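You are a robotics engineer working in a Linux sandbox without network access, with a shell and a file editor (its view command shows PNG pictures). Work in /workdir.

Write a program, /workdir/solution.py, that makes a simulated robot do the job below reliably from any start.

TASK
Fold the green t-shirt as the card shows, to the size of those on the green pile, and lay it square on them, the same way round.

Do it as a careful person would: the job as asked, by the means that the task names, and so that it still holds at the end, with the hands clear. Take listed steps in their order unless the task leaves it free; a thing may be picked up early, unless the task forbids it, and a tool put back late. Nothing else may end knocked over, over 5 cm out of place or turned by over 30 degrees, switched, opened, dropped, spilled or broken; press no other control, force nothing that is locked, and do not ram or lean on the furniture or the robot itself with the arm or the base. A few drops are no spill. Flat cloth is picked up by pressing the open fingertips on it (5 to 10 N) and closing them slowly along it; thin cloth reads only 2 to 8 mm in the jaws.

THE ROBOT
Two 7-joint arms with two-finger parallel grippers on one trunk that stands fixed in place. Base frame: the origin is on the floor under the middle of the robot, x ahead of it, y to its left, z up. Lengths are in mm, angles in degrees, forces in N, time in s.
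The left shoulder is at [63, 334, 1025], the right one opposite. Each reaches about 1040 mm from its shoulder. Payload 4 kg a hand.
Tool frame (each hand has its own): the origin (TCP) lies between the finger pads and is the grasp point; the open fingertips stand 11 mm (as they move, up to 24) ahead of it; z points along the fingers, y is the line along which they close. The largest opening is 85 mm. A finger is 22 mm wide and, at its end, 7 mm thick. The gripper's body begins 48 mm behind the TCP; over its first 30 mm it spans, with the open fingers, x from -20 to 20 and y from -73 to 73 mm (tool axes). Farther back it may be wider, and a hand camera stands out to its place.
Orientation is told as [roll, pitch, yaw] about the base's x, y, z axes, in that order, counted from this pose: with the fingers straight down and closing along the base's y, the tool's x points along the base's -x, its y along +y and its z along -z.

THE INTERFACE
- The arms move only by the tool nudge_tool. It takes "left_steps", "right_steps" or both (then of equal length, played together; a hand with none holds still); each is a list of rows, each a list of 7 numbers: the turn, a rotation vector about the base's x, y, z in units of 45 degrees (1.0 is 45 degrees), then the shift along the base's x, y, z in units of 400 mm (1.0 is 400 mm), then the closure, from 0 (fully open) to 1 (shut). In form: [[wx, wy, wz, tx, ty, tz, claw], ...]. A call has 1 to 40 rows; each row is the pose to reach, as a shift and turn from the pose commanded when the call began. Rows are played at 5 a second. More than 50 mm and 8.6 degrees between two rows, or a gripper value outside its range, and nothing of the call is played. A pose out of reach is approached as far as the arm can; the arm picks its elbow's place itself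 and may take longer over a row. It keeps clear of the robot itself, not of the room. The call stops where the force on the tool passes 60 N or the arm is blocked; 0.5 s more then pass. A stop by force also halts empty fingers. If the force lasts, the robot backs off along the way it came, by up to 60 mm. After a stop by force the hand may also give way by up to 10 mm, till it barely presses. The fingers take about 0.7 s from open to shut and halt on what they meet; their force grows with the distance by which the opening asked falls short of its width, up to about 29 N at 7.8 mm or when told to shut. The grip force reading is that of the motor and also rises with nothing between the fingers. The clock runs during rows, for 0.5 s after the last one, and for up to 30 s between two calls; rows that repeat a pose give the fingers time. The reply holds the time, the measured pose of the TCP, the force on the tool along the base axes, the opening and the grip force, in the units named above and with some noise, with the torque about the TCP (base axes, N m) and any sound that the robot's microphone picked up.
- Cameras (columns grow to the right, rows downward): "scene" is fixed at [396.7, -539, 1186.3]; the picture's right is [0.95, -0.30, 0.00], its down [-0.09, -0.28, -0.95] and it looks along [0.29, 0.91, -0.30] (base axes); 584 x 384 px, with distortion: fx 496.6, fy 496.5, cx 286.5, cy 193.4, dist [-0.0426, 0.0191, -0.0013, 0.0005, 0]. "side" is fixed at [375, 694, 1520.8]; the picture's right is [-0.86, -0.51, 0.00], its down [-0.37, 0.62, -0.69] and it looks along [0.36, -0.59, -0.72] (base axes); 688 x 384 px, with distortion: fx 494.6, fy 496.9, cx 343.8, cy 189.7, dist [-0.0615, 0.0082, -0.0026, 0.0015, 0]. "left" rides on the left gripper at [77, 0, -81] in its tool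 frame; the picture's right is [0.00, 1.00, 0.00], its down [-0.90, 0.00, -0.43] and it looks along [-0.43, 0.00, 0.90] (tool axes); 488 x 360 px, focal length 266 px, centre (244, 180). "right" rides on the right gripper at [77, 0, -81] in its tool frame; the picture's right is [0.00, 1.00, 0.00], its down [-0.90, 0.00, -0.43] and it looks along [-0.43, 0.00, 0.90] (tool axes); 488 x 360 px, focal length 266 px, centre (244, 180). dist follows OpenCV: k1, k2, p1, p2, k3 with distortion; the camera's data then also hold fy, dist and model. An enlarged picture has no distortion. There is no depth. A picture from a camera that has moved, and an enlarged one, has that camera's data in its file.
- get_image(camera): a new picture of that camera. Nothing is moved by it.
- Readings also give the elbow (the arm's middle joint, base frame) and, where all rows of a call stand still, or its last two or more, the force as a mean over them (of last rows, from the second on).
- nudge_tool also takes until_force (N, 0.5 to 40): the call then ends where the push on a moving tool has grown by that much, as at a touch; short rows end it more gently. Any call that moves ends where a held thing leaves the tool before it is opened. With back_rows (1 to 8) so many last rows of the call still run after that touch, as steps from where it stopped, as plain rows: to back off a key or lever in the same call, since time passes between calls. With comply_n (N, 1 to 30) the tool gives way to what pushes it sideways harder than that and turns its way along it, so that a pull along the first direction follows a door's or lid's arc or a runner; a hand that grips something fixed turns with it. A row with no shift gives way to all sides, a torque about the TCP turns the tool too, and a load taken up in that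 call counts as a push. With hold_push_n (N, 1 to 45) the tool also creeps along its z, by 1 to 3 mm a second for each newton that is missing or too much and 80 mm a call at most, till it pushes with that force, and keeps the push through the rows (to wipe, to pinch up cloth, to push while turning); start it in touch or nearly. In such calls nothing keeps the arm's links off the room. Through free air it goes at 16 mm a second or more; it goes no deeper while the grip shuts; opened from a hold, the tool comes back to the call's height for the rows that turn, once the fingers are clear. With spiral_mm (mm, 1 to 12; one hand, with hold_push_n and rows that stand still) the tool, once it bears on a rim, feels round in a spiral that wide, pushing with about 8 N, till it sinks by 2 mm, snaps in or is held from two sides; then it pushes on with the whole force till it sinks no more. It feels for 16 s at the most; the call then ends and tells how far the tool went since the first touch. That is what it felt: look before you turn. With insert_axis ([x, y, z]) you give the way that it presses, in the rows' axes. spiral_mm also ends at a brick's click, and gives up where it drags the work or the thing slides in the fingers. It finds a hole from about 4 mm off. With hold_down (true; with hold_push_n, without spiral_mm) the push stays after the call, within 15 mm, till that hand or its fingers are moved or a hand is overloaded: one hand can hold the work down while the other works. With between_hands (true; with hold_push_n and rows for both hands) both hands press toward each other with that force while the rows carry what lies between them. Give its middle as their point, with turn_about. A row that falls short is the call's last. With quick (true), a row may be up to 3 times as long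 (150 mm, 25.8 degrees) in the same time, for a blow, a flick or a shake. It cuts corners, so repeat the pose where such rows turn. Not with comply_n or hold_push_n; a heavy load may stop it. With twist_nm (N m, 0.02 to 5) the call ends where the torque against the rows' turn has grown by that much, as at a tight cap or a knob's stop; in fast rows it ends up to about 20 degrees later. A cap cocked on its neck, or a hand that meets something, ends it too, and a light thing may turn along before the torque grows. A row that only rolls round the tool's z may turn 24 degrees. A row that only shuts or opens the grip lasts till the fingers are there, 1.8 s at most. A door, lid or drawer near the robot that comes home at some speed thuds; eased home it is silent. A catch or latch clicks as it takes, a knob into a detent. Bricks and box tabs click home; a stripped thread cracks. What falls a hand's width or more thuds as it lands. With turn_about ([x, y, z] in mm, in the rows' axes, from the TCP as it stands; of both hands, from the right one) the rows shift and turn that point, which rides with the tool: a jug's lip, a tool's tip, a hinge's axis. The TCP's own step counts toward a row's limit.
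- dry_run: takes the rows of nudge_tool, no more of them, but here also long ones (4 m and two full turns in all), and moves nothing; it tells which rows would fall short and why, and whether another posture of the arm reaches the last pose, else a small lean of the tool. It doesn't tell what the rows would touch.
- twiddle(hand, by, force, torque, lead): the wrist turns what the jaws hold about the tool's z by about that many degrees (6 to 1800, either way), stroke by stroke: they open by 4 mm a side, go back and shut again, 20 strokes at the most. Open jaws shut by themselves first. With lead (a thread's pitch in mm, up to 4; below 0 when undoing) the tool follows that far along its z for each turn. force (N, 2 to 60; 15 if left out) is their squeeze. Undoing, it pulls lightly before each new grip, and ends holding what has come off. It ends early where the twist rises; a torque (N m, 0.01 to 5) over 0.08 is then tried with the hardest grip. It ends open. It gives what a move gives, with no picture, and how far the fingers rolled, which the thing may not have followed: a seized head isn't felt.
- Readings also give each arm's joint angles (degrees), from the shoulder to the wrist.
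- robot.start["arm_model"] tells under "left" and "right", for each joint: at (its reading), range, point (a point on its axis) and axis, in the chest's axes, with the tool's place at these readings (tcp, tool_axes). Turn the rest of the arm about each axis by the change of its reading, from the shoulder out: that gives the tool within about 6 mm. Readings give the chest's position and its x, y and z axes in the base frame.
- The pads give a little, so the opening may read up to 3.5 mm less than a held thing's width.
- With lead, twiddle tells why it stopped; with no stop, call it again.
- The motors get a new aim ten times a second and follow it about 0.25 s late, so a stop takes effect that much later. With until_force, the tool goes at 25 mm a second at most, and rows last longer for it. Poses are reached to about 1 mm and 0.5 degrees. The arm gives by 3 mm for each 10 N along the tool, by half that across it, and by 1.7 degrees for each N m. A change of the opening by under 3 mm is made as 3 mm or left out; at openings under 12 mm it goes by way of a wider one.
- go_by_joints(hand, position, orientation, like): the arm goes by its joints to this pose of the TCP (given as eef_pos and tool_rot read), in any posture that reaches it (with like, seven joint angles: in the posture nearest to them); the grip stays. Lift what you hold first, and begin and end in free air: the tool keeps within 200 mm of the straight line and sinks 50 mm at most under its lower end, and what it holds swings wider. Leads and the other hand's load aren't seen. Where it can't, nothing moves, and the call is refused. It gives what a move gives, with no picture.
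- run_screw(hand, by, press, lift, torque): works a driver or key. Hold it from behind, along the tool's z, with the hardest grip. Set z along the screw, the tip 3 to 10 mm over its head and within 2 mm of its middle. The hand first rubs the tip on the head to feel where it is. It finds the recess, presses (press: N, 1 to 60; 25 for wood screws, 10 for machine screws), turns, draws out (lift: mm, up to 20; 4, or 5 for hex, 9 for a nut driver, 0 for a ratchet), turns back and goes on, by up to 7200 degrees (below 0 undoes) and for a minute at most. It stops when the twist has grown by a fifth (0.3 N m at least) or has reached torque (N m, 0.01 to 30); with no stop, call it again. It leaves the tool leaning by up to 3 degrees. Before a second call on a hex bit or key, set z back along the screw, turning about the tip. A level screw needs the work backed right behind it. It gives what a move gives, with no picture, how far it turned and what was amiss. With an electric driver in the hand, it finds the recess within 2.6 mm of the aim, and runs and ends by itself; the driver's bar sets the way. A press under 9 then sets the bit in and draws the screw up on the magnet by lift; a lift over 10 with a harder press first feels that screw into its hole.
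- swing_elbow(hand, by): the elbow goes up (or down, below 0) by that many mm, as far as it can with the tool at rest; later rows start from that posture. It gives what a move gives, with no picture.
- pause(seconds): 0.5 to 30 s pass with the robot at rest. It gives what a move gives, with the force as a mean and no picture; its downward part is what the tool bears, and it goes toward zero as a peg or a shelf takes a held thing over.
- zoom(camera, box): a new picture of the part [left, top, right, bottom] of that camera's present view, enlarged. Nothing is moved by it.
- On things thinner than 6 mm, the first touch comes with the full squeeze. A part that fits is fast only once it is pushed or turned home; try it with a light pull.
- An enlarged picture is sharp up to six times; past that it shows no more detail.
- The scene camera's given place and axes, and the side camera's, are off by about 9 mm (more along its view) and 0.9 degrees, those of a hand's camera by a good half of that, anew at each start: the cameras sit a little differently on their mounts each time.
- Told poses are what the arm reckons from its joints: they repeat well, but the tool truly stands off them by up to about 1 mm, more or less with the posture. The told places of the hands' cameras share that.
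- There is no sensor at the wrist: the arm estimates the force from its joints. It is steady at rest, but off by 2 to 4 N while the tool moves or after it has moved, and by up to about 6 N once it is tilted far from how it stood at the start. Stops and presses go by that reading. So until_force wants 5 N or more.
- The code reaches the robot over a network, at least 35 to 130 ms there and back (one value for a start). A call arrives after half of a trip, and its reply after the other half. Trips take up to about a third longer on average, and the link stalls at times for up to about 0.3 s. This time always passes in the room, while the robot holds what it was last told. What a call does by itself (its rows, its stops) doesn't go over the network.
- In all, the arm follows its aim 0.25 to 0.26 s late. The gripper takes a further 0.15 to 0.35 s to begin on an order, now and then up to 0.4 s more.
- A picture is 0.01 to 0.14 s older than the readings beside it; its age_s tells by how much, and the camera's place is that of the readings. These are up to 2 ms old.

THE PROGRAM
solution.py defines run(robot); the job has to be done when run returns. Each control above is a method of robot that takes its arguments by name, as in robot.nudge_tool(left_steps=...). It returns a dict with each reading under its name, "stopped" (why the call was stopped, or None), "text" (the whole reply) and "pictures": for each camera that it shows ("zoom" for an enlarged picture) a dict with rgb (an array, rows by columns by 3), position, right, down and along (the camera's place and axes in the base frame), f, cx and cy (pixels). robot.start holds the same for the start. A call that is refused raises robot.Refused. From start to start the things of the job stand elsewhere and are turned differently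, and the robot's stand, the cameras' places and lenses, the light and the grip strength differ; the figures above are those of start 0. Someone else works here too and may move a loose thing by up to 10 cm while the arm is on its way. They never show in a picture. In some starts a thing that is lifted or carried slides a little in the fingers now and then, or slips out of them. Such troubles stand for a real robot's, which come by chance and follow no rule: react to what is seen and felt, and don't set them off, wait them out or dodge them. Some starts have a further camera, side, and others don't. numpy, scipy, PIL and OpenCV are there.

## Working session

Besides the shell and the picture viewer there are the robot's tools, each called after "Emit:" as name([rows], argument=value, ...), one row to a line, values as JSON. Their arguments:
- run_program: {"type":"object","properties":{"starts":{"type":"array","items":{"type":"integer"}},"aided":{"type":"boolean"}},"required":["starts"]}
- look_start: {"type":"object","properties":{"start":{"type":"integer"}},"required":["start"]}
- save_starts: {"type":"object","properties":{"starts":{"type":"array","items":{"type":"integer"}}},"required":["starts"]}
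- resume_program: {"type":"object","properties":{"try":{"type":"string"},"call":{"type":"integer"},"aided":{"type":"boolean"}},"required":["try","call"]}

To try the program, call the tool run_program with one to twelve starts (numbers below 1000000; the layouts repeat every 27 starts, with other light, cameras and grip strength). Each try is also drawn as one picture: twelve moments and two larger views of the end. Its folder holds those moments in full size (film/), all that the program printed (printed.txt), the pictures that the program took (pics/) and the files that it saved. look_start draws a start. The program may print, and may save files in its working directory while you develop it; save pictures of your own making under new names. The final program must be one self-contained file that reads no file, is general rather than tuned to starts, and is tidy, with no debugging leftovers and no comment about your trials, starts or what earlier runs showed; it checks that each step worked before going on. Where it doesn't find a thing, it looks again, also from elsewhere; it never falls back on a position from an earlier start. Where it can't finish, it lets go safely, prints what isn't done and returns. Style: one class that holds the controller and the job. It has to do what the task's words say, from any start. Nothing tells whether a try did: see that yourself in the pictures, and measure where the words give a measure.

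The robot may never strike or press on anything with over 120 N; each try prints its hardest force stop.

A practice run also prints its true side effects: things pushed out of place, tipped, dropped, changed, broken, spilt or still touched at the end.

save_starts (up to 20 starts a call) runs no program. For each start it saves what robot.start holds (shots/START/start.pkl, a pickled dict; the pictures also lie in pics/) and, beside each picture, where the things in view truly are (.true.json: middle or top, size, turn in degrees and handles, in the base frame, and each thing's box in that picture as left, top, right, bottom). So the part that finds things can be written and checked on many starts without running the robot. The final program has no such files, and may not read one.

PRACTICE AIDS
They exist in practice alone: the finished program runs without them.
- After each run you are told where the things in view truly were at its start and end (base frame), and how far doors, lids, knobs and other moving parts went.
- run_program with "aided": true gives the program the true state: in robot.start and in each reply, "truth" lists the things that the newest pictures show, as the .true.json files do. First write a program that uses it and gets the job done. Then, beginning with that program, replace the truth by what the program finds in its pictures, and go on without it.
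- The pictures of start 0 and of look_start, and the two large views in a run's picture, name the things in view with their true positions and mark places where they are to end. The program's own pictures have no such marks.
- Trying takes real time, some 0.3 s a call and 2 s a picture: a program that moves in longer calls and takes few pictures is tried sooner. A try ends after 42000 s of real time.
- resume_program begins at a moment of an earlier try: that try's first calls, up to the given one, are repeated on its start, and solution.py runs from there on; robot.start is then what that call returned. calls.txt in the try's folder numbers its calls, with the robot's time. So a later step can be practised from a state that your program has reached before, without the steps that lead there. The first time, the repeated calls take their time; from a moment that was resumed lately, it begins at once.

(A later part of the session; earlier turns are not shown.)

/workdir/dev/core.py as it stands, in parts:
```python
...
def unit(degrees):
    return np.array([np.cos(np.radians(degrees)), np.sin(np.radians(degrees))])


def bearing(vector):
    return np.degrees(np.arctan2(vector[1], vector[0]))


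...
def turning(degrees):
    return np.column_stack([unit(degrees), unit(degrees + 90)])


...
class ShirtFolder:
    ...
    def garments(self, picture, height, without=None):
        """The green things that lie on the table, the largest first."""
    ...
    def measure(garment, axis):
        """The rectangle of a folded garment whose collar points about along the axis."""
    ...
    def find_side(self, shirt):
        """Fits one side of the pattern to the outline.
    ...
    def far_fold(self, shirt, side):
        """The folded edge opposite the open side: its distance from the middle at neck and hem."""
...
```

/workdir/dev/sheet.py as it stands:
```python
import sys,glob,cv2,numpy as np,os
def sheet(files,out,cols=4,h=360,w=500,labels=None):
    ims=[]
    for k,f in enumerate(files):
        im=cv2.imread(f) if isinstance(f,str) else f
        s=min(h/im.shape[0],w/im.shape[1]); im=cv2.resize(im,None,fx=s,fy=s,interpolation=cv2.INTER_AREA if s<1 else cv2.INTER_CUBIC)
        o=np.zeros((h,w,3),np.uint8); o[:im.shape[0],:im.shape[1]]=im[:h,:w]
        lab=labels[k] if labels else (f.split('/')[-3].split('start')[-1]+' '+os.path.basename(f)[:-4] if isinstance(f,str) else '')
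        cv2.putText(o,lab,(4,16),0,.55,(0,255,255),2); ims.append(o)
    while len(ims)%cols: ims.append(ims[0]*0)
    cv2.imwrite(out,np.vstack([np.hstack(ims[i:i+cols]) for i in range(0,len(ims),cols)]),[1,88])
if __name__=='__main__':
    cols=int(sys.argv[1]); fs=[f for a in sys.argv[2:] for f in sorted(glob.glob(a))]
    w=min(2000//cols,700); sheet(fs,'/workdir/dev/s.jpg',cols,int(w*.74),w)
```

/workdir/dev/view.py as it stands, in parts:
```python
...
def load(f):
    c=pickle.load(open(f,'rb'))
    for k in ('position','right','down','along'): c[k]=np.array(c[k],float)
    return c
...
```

View /workdir/dev/s.jpg

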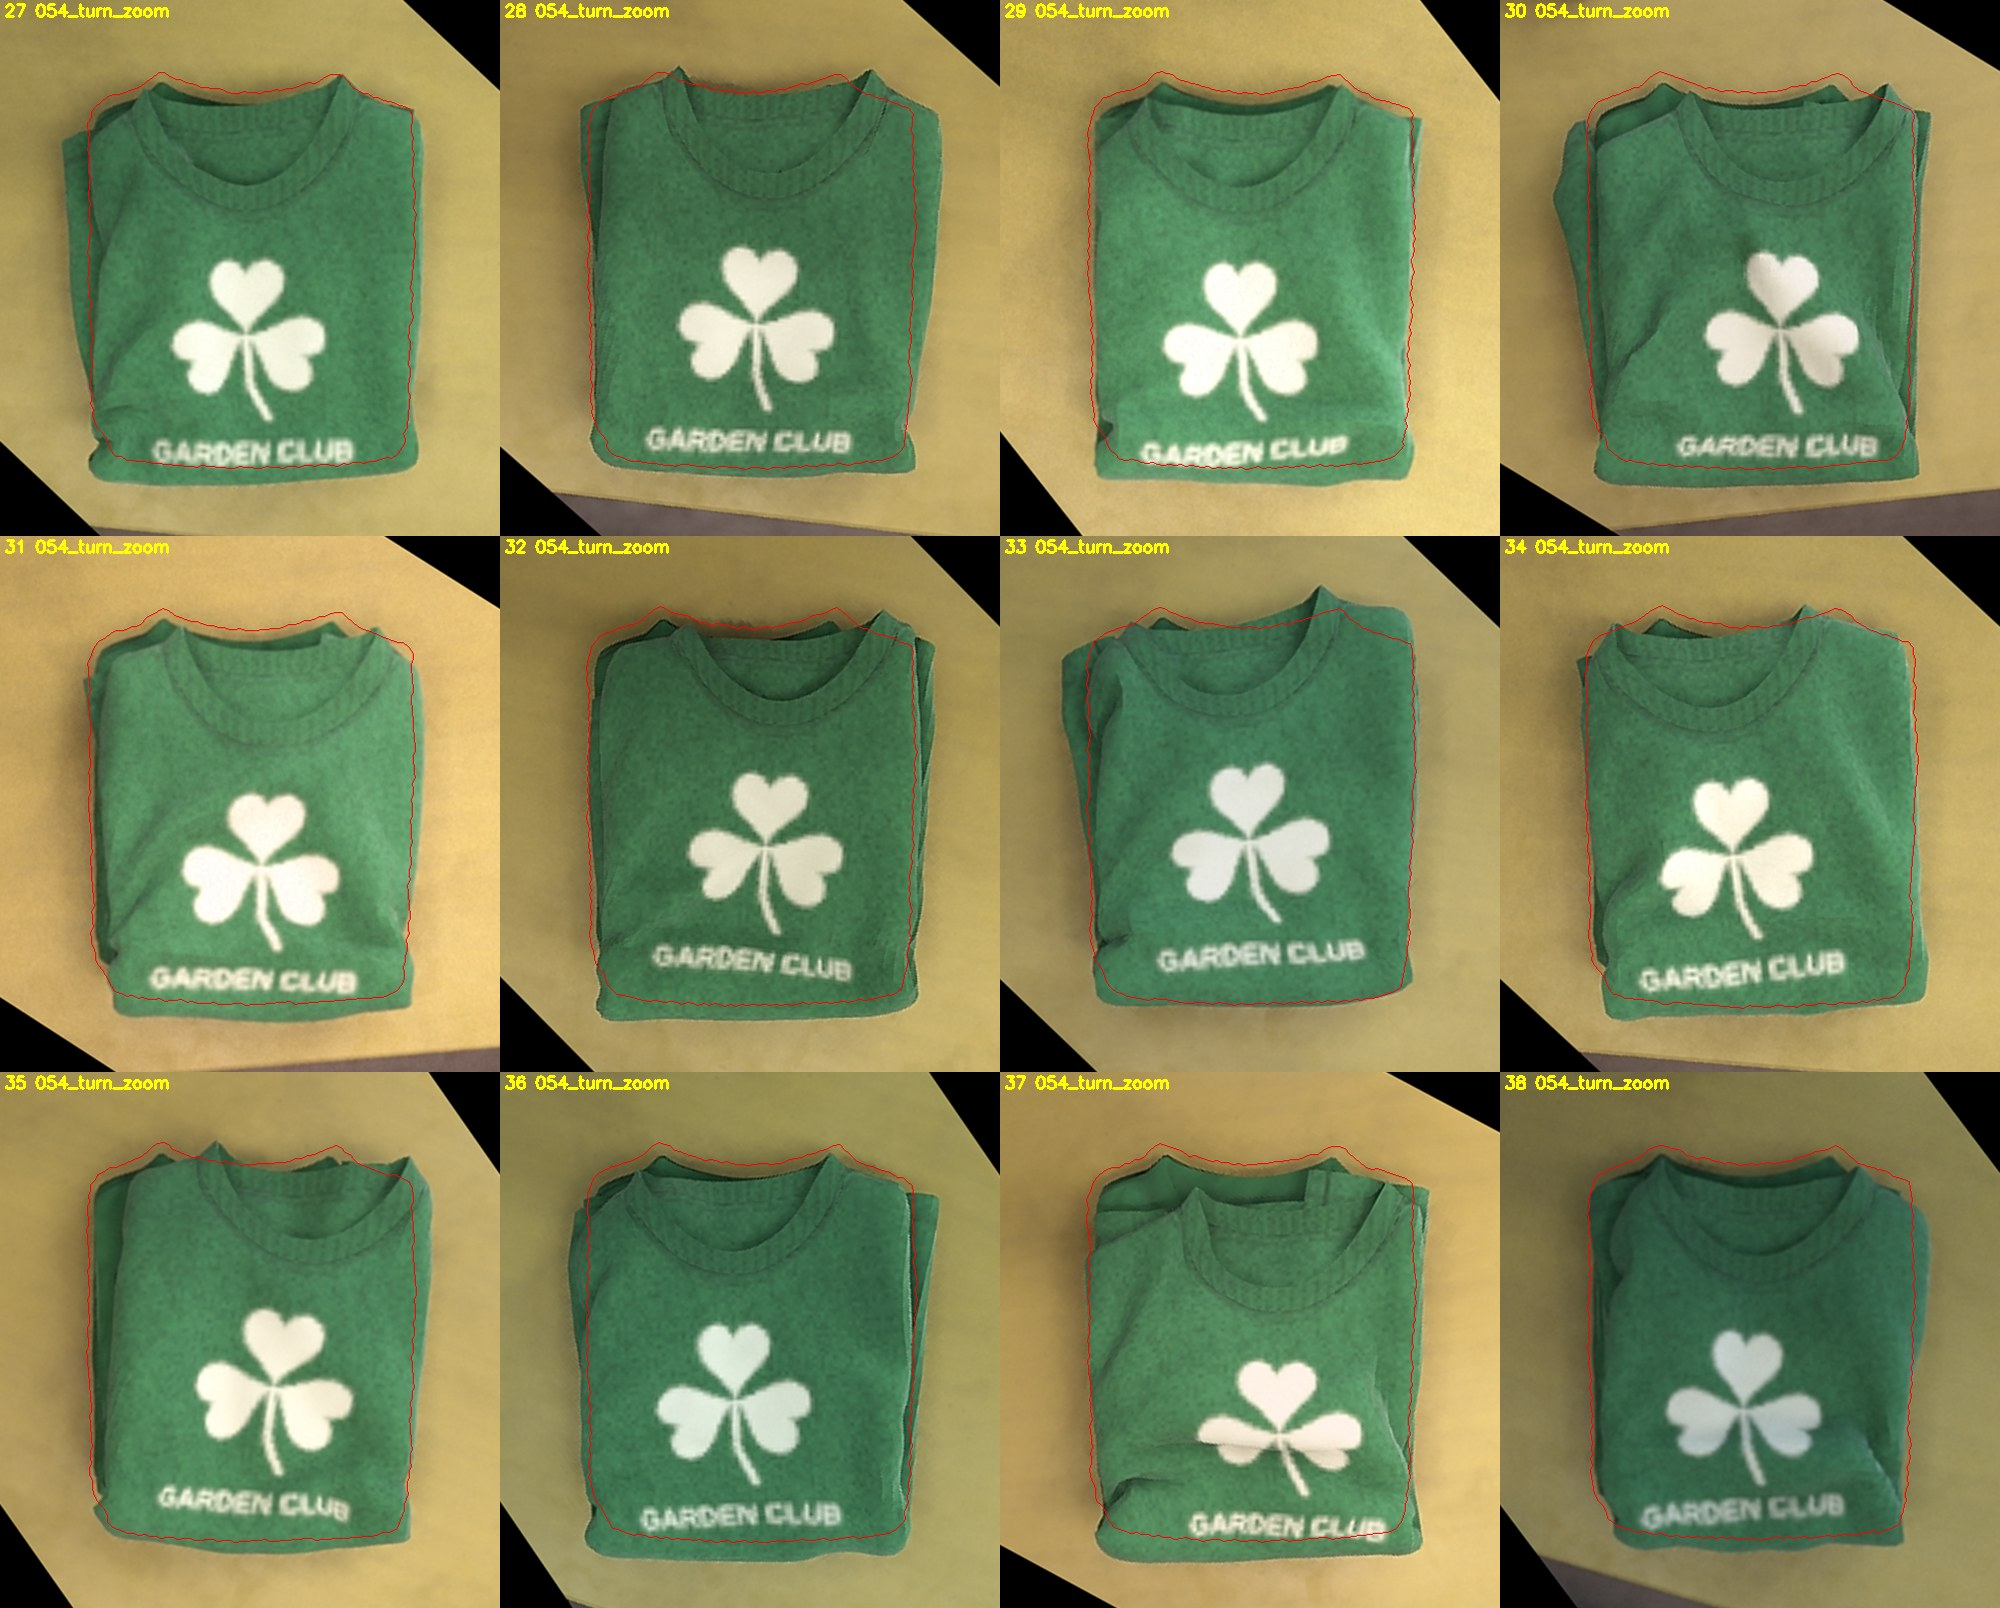

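```bash
cd /workdir; awk '/MISFIT/{f=1} f' runs/017_start28/log.txt | cut -c1-330 | sed -n '2,22p'; tail -4 runs/017_start28/log.txt | cut -c1-300
```

```text
  #132 t=264.5 real=5131 l:[373.6, -14.4, 170.7, -13.1, 76.7, -15.0] F[-2.1, 2.4, -0.9] o85.3 j7=-175.3 r:[420.4, -429.5, 290.3, -0.0, 14.8, -0.1] F[-1.8, 1.4, 0.6] o85.3 j7=20.5 a hand fell short of its way left hand out of reach, approached as far as the arm can: row 9 (row 9: joint 6, 7 at its end (1 is at the shoulder); shor
TROUBLE a hand fell short of its way
  #133 t=265.7 real=5135 l:[353.3, 7.7, 260.8, -13.1, 76.5, -15.0] F[-1.4, 2.3, -0.2] o85.3 j7=-166.1 r:[391.3, -422.2, 380.1, -0.1, 14.9, -0.2] F[-1.6, 1.2, 1.3] o85.3 j7=30.1 
  #136 t=284.3 real=5189 l:[589.6, -31.9, 339.7, -35.1, 20.7, -14.2] F[-1.1, 2.7, -1.1] o85.3 j7=-4.2 r:[420.0, -429.9, 290.1, 0.1, 15.2, -0.3] F[-1.2, 1.4, -0.3] o85.3 j7=21.6 
MISFIT 16.1 {'centre': [632.0, -78.0, 794.0], 'top_z': 817.0, 'own_corners': [[737.0, -8.0, 787.0], [749.0, -121.0, 798.0], [645.0, -35.0, 789.0], [668.0, -128.0, 802.0]], 'lies_open': 0.28, 'neck': [743.0, -72.0, 794.0]} [{'name': 'folded green t-shirt', 'centre': [646.0, -72.0, 771.0], 'size': [189.0, 229.0, 21.0], 'yaw': -84.
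  #139 t=291.8 real=5214 l:[374.0, -15.5, 170.2, -12.5, 77.0, -14.1] F[-2.4, 2.2, 0.1] o85.3 j7=-175.1 r:[419.7, -430.0, 289.5, 0.1, 14.8, -0.1] F[0.0, 0.3, -0.3] o85.3 j7=21.8 a hand fell short of its way left hand out of reach, approached as far as the arm can: row 9 (row 9: joint 6, 7 at its end (1 is at the shoulder); short 
TROUBLE a hand fell short of its way
  #140 t=292.9 real=5218 l:[353.1, 7.2, 260.7, -12.6, 76.9, -14.4] F[-2.6, 1.5, -0.4] o85.3 j7=-166.1 r:[390.0, -421.6, 379.8, 0.2, 15.0, -0.0] F[0.0, 0.9, 0.2] o85.3 j7=17.3 
  #143 t=308.8 real=5267 l:[589.9, -32.4, 339.8, -35.0, 20.8, -14.4] F[-0.7, 1.7, -0.2] o85.3 j7=-4.4 r:[419.8, -430.4, 289.7, -0.3, 15.0, -0.1] F[-1.4, 0.8, 2.1] o85.3 j7=21.4 
MISFIT 16.2 {'centre': [632.0, -78.0, 794.0], 'top_z': 817.0, 'own_corners': [[737.0, -8.0, 787.0], [749.0, -121.0, 798.0], [645.0, -35.0, 789.0], [668.0, -128.0, 802.0]], 'lies_open': 0.28, 'neck': [743.0, -72.0, 794.0]} [{'name': 'folded green t-shirt', 'centre': [646.0, -72.0, 771.0], 'size': [189.0, 229.0, 21.0], 'yaw': -84.
  #146 t=315.5 real=5290 l:[373.4, -15.4, 170.2, -12.7, 77.0, -14.4] F[-1.2, 2.5, -0.4] o85.3 j7=-175.0 r:[420.4, -430.2, 289.7, 0.3, 15.1, -0.0] F[-0.8, 0.5, 1.1] o85.3 j7=22.1 a hand fell short of its way left hand out of reach, approached as far as the arm can: row 9 (row 9: joint 6, 7 at its end (1 is at the shoulder); short
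TROUBLE a hand fell short of its way
  #147 t=316.6 real=5294 l:[353.0, 7.3, 260.2, -12.9, 76.6, -14.9] F[-1.9, 2.2, 0.1] o85.3 j7=-166.4 r:[391.0, -421.8, 380.3, 0.3, 15.1, -0.0] F[0.2, 0.9, 1.0] o85.3 j7=17.2 
  #150 t=332.6 real=5342 l:[589.4, -31.3, 339.9, -34.6, 20.4, -14.2] F[-1.4, 1.9, -0.5] o85.3 j7=-4.5 r:[420.3, -430.3, 290.0, -0.0, 14.9, -0.1] F[-1.4, 0.2, 0.0] o85.3 j7=21.6 
MISFIT 16.4 {'centre': [632.0, -78.0, 794.0], 'top_z': 817.0, 'own_corners': [[737.0, -8.0, 787.0], [749.0, -121.0, 798.0], [645.0, -35.0, 789.0], [668.0, -128.0, 802.0]], 'lies_open': 0.28, 'neck': [743.0, -72.0, 794.0]} [{'name': 'folded green t-shirt', 'centre': [646.0, -72.0, 771.0], 'size': [189.0, 229.0, 21.0], 'yaw': -84.
  #153 t=339.9 real=5365 l:[373.6, -15.8, 170.9, -12.7, 77.2, -14.6] F[-2.4, 3.2, 0.4] o85.3 j7=-175.5 r:[420.0, -429.2, 289.9, -0.0, 14.9, -0.1] F[-1.9, -0.4, -0.9] o85.3 j7=21.4 a hand fell short of its way left hand out of reach, approached as far as the arm can: row 9 (row 9: joint 6, 7 at its end (1 is at the shoulder); sho
TROUBLE a hand fell short of its way
  #154 t=341.0 real=5368 l:[354.0, 6.6, 261.2, -12.7, 77.1, -14.7] F[-2.9, 1.6, 0.1] o85.3 j7=-166.4 r:[390.4, -421.2, 380.1, -0.0, 15.0, -0.2] F[0.3, -0.4, 0.4] o85.3 j7=17.2 
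  #157 t=356.8 real=5412 l:[590.0, -32.0, 340.4, -35.1, 20.6, -14.2] F[-1.0, 2.4, -0.2] o85.3 j7=-4.1 r:[420.2, -428.8, 289.9, 0.4, 14.6, -0.1] F[0.0, 0.7, -1.0] o85.3 j7=21.7 
MISFIT 16.2 {'centre': [632.0, -78.0, 794.0], 'top_z': 817.0, 'own_corners': [[737.0, -8.0, 787.0], [749.0, -121.0, 798.0], [645.0, -35.0, 789.0], [668.0, -128.0, 802.0]], 'lies_open': 0.28, 'neck': [743.0, -72.0, 794.0]} [{'name': 'folded green t-shirt', 'centre': [646.0, -72.0, 771.0], 'size': [189.0, 229.0, 21.0], 'yaw': -84.
  #160 t=363.5 real=5432 l:[373.1, -15.1, 170.2, -13.0, 76.8, -14.8] F[-1.9, 2.9, -0.3] o85.3 j7=-175.2 r:[419.8, -430.0, 289.6, -0.1, 15.0, 0.1] F[-0.3, 1.1, 0.3] o85.3 j7=21.7 a hand fell short of its way left hand out of reach, approached as far as the arm can: row 9 (row 9: joint 6, 7 at its end (1 is at the shoulder); short
  File "/workdir/dev/core.py", line 210, in move
    raise RuntimeError(stop)
RuntimeError: a hand fell short of its way
```

```bash
cd /workdir
cat > dev/far.py <<'E'
import sys,glob,re; sys.path.insert(0,'/workdir/dev')
from view import load
from core import *
class R: start={}
def mk(p):
    s=ShirtFolder(R()); s.mount=p['mount']; s.table=p['table']; return s
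def T(p): return [t for t in p['truth'] if t['name']=='green t-shirt'][0]
u,v=unit(-12),unit(-102); A=np.column_stack([u,v])
for run in sys.argv[1:]:
  for d in sorted(glob.glob(f'/workdir/runs/{run}_start*'),key=lambda d:int(d.split('start')[-1])):
    fs=sorted(glob.glob(f'{d}/my/*')); alls=[f for f in fs if f.endswith('_all.pkl')]
    for i,f in enumerate(alls):
        if 'spread_all' not in f: continue
        p=load(f); s=mk(p); g=s.garments(p,4)[0]; sd=s.find_side(g); ff=s.far_fold(g,sd)
        if ff is None or sd['sleeve']<.5: continue
        e=[x for x in fs if x<f and 'spread_end' in x]
        if not e: continue
        pe=load(e[-1]); L,Rr=pe['pose']['left'][:2],pe['pose']['right'][:2]
        o=Rr-(176-(158-23)+6)*u-(408-5)*v   # planned origin
        t=T(p); c=(np.array(t['own_corners'])[:,:2]-o)@A; n=(np.array(t['neck'][:2])-o)@A
        h=c[:2][np.argsort(c[:2,0])]; sl=c[2:][np.argsort(c[2:,0])]
        # truth at the pinch
        sh=[x for x in fs if x<f and 'spread_shut' in x][-1]; ps=load(sh); pb=load(alls[i-1]); cb=np.array(T(pb)['own_corners'])[:,:2]
        dl=np.linalg.norm(cb[2:]-ps['pose']['left'][:2],axis=1).min(); dr=np.linalg.norm(cb[:2]-ps['pose']['right'][:2],axis=1).min()
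        F=lambda x:'('+','.join(f'{a:4.0f}' for a in x)+')'
        print(f"{d.split('start')[-1]:>2} {f.split('/')[-1][:3]} {'UP' if len(g['print'])>40 else 'dn'} far{F(ff[0])} neck{F(n)} nearsl{F(sl[0])} nearhem{F(h[0])} farsl{F(sl[1])} farhem{F(h[1])} L{F((L-o)@A)} fit{F((sd['origin']-o)@A)} {bearing(sd['axes'][:,1])+102:4.1f} d{dl:.0f},{dr:.0f} ox{o[0]:.0f}")
E
python3 dev/far.py 015 017 | grep dn; python3 dev/st.py 017 spread_zoom 0,1 6 470 950 200 800
```

```text
 7 040 dn far( 102,  97) neck(  -8,  19) nearsl(-253, 117) nearhem(-141, 445) farsl( -50, 103) farhem(  46, 419) L( -42, 108) fit( -11,  12)  2.4 d20,23 ox780
12 030 dn far(  94, 103) neck( -11,  19) nearsl(-252, 116) nearhem(-149, 447) farsl( -43, 106) farhem(  41, 419) L( -36, 108) fit(  -9,  13)  2.3 d25,29 ox781
13 030 dn far(  93,  82) neck(  13,  19) nearsl(-232, 107) nearhem(-138, 444) farsl( -47, 100) farhem(  51, 423) L( -36, 108) fit(  11,  10)  0.8 d24,25 ox781
14 030 dn far(  82,  92) neck(  13,  12) nearsl(-235,  94) nearhem(-151, 433) farsl( -44, 100) farhem(  46, 419) L( -37, 109) fit(  17,   6) -1.3 d24,31 ox783
15 030 dn far(  92,  96) neck(   2,  16) nearsl(-242, 108) nearhem(-142, 438) farsl( -48, 101) farhem(  46, 424) L( -38, 110) fit(   1,   9)  1.3 d21,16 ox782
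16 030 dn far(  84,  91) neck(  17,  14) nearsl(-232,  95) nearhem(-144, 428) farsl( -45,  97) farhem(  46, 415) L( -36, 107) fit(  17,   7) -1.2 d26,21 ox782
17 030 dn far(  88,  96) neck(  11,  18) nearsl(-238,  99) nearhem(-139, 427) farsl( -50, 105) farhem(  34, 408) L( -38, 108) fit(   6,   2) -0.1 d21,25 ox781
19 030 dn far(  89,  86) neck(   9,  19) nearsl(-234, 113) nearhem(-132, 440) farsl( -52, 105) farhem(  43, 418) L( -37, 108) fit(  10,  12)  1.5 d23,32 ox782
22 040 dn far(  91,  87) neck(   6,  13) nearsl(-239, 103) nearhem(-130, 425) farsl( -49, 103) farhem(  48, 417) L( -41, 108) fit(   5,   3)  1.3 d21,30 ox784
24 030 dn far(  84, 102) neck(  11,  11) nearsl(-235,  95) nearhem(-154, 429) farsl( -49, 107) farhem(  46, 424) L( -35, 109) fit(  13,   7) -1.4 d24,20 ox782
25 030 dn far(  96,  90) neck(   4,  18) nearsl(-237, 110) nearhem(-145, 445) farsl( -48, 102) farhem(  28, 422) L( -38, 108) fit(   3,  10)  1.0 d21,28 ox782
26 030 dn far(  93,  98) neck(   7,   6) nearsl(-239,  91) nearhem(-155, 429) farsl( -46, 100) farhem(  31, 415) L( -38, 108) fit(   9,   2) -1.0 d24,28 ox780
27 030 dn far(  85,  93) neck(  13,  18) nearsl(-236, 100) nearhem(-138, 428) farsl( -47, 100) farhem(  46, 426) L( -37, 107) fit(  11,   8) -0.3 d22,18 ox782
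27 072 dn far(  87,  83) neck(   9,  19) nearsl(-224, 115) nearhem(-137, 433) farsl( -48,  98) farhem(  36, 417) L( -39, 107) fit(   6,  10)  1.4 d21,15 ox781
27 084 dn far(  90,  94) neck(   2,  16) nearsl(-237, 110) nearhem(-145, 442) farsl( -45,  98) farhem(  27, 420) L( -37, 110) fit(   0,  10)  1.4 d23,23 ox782
28 030 dn far(  87,  97) neck(   8,   9) nearsl(-238,  96) nearhem(-148, 432) farsl( -51, 100) farhem(  46, 418) L( -35, 110) fit(   9,   2)  0.0 d20,29 ox786
29 030 dn far(  81,  89) neck(  21,  13) nearsl(-228,  94) nearhem(-131, 423) farsl( -44,  97) farhem(  35, 414) L( -39, 109) fit(  20,   6) -0.8 d21,29 ox781
30 030 dn far( 100, 114) neck( -15,  13) nearsl(-256, 104) nearhem(-164, 438) farsl( -45,  99) farhem(  48, 421) L( -38, 108) fit( -15,   8)  0.9 d23,28 ox781
30 072 dn far(  94,  77) neck(   4,  29) nearsl(-236, 131) nearhem(-121, 451) farsl( -50,  96) farhem(  52, 421) L( -39, 109) fit(   2,  22)  3.4 d23,19 ox781
31 030 dn far(  90,  84) neck(   6,  12) nearsl(-237, 103) nearhem(-147, 439) farsl( -49, 100) farhem(  34, 417) L( -37, 107) fit(   8,   8)  0.1 d26,29 ox781
32 030 dn far( 102,  82) neck(  -6,  22) nearsl(-247, 118) nearhem(-128, 448) farsl( -44, 100) farhem(  33, 417) L( -39, 107) fit(  -4,  12)  3.0 d25,25 ox784
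33 030 dn far(  83, 104) neck(  11,  15) nearsl(-239,  92) nearhem(-152, 427) farsl( -46, 100) farhem(  42, 420) L( -39, 107) fit(  10,   2) -1.1 d23,21 ox783
33 072 dn far(  87,  98) neck(   7,  11) nearsl(-238,  92) nearhem(-154, 431) farsl( -48, 100) farhem(  28, 415) L( -40, 108) fit(   9,   4) -1.0 d22,27 ox783
34 030 dn far(  76,  95) neck(  16,  11) nearsl(-227,  97) nearhem(-143, 432) farsl( -41, 102) farhem(  39, 425) L( -37, 109) fit(  21,   1) -0.7 d26,31 ox786
35 030 dn far( 104,  81) neck(  -9,  21) nearsl(-249, 122) nearhem(-128, 448) farsl( -48,  99) farhem(  36, 421) L( -37, 108) fit(  -7,  15)  3.6 d25,28 ox783
35 072 dn far(  91, 102) neck( -25,  49) nearsl(-258, 107) nearhem(-157, 412) farsl( -39,  89) farhem(  56, 416) L( -38, 107) fit( -13,   3)  2.1 d25,11 ox783
35 084 dn far(  91,  96) neck(  -0,  14) nearsl(-238, 106) nearhem(-144, 439) farsl( -47, 102) farhem(  30, 419) L( -39, 108) fit(   3,  10)  0.8 d24,28 ox782
36 030 dn far(  87,  92) neck(   8,  23) nearsl(-238, 112) nearhem(-141, 447) farsl( -46, 101) farhem(  37, 420) L( -38, 109) fit(   5,  13)  1.2 d23,25 ox783
36 072 dn far( 102,  72) neck(  -9,  22) nearsl(-239, 131) nearhem(-137, 450) farsl( -44,  97) farhem(  42, 416) L( -38, 108) fit(  -7,  14)  4.0 d23,26 ox782
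36 084 dn far(  96,  88) neck(  -5,  13) nearsl(-244, 110) nearhem(-143, 441) farsl( -47,  98) farhem(  37, 419) L( -41, 108) fit(  -4,   7)  1.9 d23,22 ox782
37 030 dn far( 106, 104) neck( -13,  23) nearsl(-256, 113) nearhem(-156, 446) farsl( -37, 103) farhem(  38, 417) L( -38, 108) fit( -13,  12)  1.6 d27,28 ox783
38 030 dn far(  69,  95) neck(  26,   4) nearsl(-221,  77) nearhem(-151, 419) farsl( -52,  96) farhem(  40, 419) L( -37, 108) fit(  29,  -4) -2.9 d23,33 ox784
38 072 dn far(  90,  94) neck(   0,   7) nearsl(-240, 101) nearhem(-143, 422) farsl( -49,  93) farhem(  42, 424) L( -41, 108) fit(   4,   2)  0.9 d24,17 ox783
```

View /workdir/dev/s.jpg

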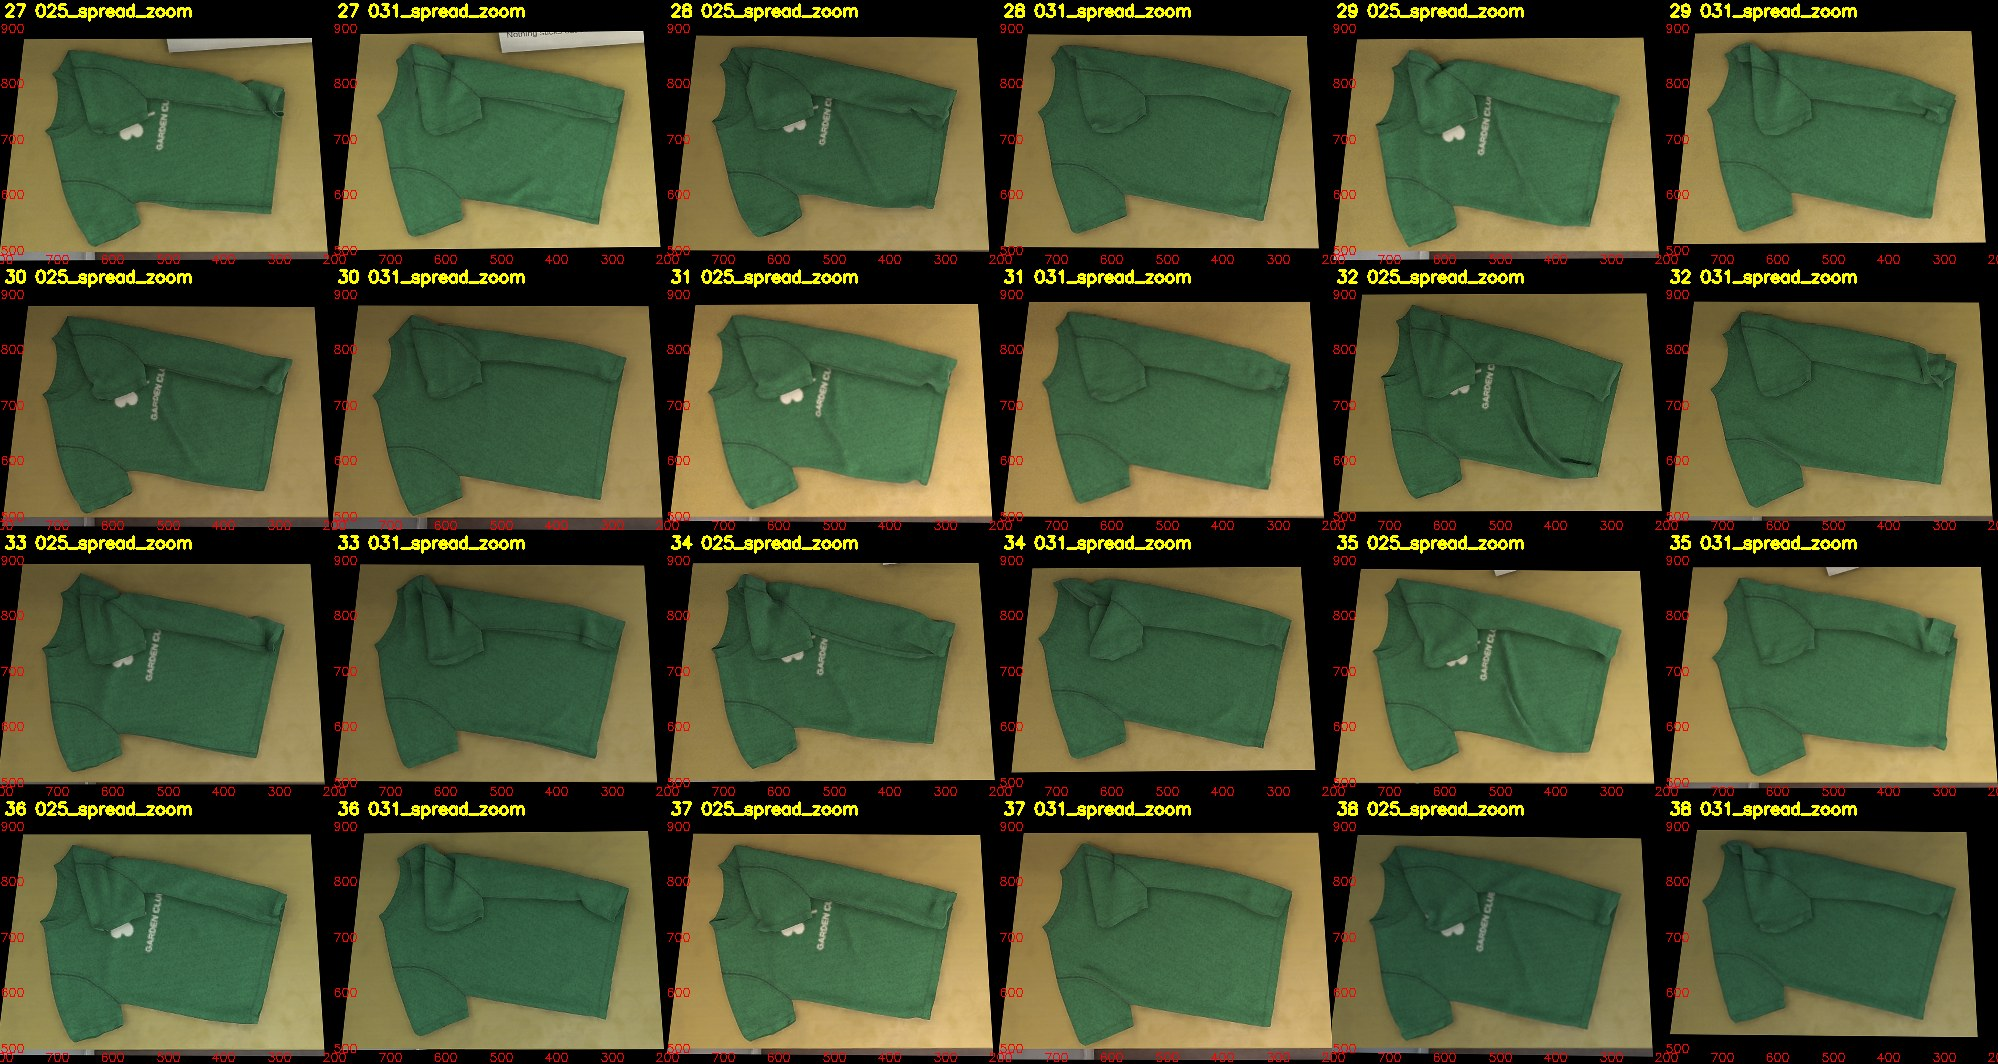

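```bash
cd /workdir; cat > dev/skew.py <<'E'
import sys,glob,re; sys.path.insert(0,'/workdir/dev')
from view import load
from core import *
class R: start={}
def mk(p):
    s=ShirtFolder(R()); s.mount=p['mount']; s.table=p['table']; return s
def T(p): return [t for t in p['truth'] if t['name']=='green t-shirt'][0]
rows=[]
for run in sys.argv[1:]:
  for d in sorted(glob.glob(f'/workdir/runs/{run}_start*'),key=lambda d:int(d.split('start')[-1])):
    fin=sorted(glob.glob(f'{d}/my/*final_final*')); lim=fin[0] if fin else d+'/my/999'
    F=lambda n:[f for f in sorted(glob.glob(f'{d}/my/*{n}*')) if f<lim]
    if not F('turn_zoom'): continue
    p=load(F('side_all')[-1]); s=mk(p); b=s.measure(s.garments(p,8)[0],unit(78)); n1=(np.array(T(p)['neck'][:2])-b['middle'])@b['across']
    pg=load(F('hem_glance')[0]); ng=np.array(T(pg)['neck'][:2])
    pe=load(F('hem_end')[0]); hl,hr=pe['pose']['left'][:2],pe['pose']['right'][:2]
    p=load(F('hem_all')[-1]); s=mk(p); k=s.measure(s.garments(p,15)[0],unit(78)); nk=np.array(T(p)['neck'][:2]); n2=(nk-k['middle'])@k['across']
    Q=(k['outline']-k['middle'])@np.column_stack([k['axis'],k['across']]); m=(k['normals']@k['axis']<-.8)&(Q[:,0]<0)&(abs(Q[:,1])<70); a=-np.degrees(np.polyfit(Q[m,1],Q[m,0],1)[0])
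    hm=((hl+hr)/2-nk)@k['across']+n1; ha=((hl+hr)/2-nk)@k['axis']
    ps=load(F('turn_shut')[-1]); l,r=ps['pose']['left'][:2],ps['pose']['right'][:2]; ax=unit(bearing(l-r)+90); n3=(nk-(l+r)/2)@(turning(90)@ax)
    p=load(F('turn_look')[-1]); P=p['pile']; n4=(np.array(T(p)['neck'][:2])-P['middle'])@P['across']
    tp=[t for t in p['truth'] if 'folded' in t['name'] and t['centre'][2]>760]
    e=[(np.array(t['centre'][:2])-P['middle'])@np.column_stack([P['axis'],P['across']]) for t in tp][:1]; ey=[t['yaw']+90-bearing(P['axis']) for t in tp][:1]
    row=[-n1,-hm,ha,-n2,a,bearing(k['axis'])-bearing(b['axis']),-n3,n4,k['length'],k['width']]; rows.append(row)
    print(d.split('start')[-1],' '.join(f'{x:6.1f}' for x in row),np.round(e,0),np.round(ey,1))
print('   strip  hemoff hemalong packet foldang turn  pinch  final  len  wid  (+ = far side = left)'); print('  ',' '.join(f'{x:6.1f}' for x in np.mean(rows,0))); print('  ',' '.join(f'{x:6.1f}' for x in np.std(rows,0)))
E
python3 dev/skew.py 015 017; python3 dev/st.py 017 hem_zoom 0 4 530 830 110 420
```

```text
12  -12.7    1.5  -17.2   -9.1   -4.0    3.1  -19.2  -15.4  217.8  170.9 [[-0.  1.]] [-0.7]
13   -4.0   -0.8  -21.8   -3.9   -2.7    1.5  -11.4  -31.4  230.3  171.3 [[ 0. -1.]] [-0.2]
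14   -5.6   -3.4  -16.7   -6.0   -2.6    1.0  -10.8  -15.0  217.1  169.6 [[-1.  1.]] [-0.4]
15   -4.0   -1.9  -21.7   -2.5   -2.1    2.7   -7.0   -5.8  225.1  178.7 [[ 1. -0.]] [-0.3]
16    0.2   -2.5  -18.8    1.3    2.0   -0.4    5.6    1.8  210.7  171.7 [[1. 0.]] [-0.7]
17    4.8   -4.0  -18.2   11.9   -3.9    1.4   -3.7   -8.0  234.0  174.8 [[-0. -3.]] [-0.4]
19   -5.7   -2.4  -15.6   -1.6   -2.8    2.7   -8.2   -5.2  224.5  166.7 [[-1. -0.]] [-0.6]
24   -3.0   -2.3  -16.4   -1.9   -2.3    2.5  -10.1   -8.1  221.8  173.4 [[-1. -1.]] [-0.8]
25  -12.7   -0.1  -13.3  -12.2   -2.0    2.7  -18.6  -20.9  226.7  169.8 [[-1. -4.]] [-0.4]
26   -7.7   -3.4  -16.8   -8.4   -2.8   -0.9  -16.2  -19.6  217.4  177.2 [[-0.  1.]] [0.1]
27    8.7    0.4  -13.8    6.1   -1.4    1.6    1.4    0.7  225.8  182.3 [[ 1. -3.]] [0.]
28    3.7   -0.1   -9.7    8.8   -2.6    2.4    2.6  -11.0  221.2  177.6 [[-1.  0.]] [-0.7]
29    2.4   -5.0  -13.6    7.5   -2.7    2.4    2.1    3.1  222.3  174.5 [[1. 0.]] [-0.7]
30  -15.4   -1.3  -11.1  -13.9   -1.6    2.4  -19.6  -17.8  224.9  178.3 [[1. 2.]] [0.2]
31   -7.4   -1.2  -16.5   -6.2   -2.7    0.9  -10.4  -14.6  224.6  170.7 [[-1. -0.]] [-0.4]
32  -17.1   -7.0  -18.9  -13.8   -2.1    3.3  -18.3  -20.5  227.9  179.9 [[-0. -0.]] [-0.5]
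33    3.4   -3.9  -16.2    7.7   -1.6    1.4    3.8   10.7  219.4  180.5 [[-1. -2.]] [0.3]
34    8.8   -5.1  -10.9   14.6   -4.4    0.9    6.7   21.4  224.2  179.9 [[-3.  0.]] [0.3]
35  -18.1   -2.7  -23.7  -14.6   -4.4    2.5  -27.8  -31.4  225.9  170.8 [[0. 0.]] [0.]
36    5.5   -3.4   -9.1    6.9   -3.1    1.5   -1.9    5.8  224.1  178.1 [[ 1. -2.]] [-0.1]
37  -23.7   -2.1  -15.0  -19.7   -4.2    3.0  -28.0  -24.4  229.7  178.1 [[-1. -2.]] [-0.1]
38   10.7   -2.1   -8.4   13.5   -2.2    0.3    6.5   -4.8  224.0  169.0 [[-1.  0.]] [-0.3]
   strip  hemoff hemalong packet foldang turn  pinch  final  len  wid  (+ = far side = left)
     -4.0   -2.4  -15.6   -1.6   -2.6    1.8   -8.3   -9.6  223.6  174.7
      9.4    1.9    4.0    9.9    1.3    1.1   10.6   13.0    5.0    4.4
```

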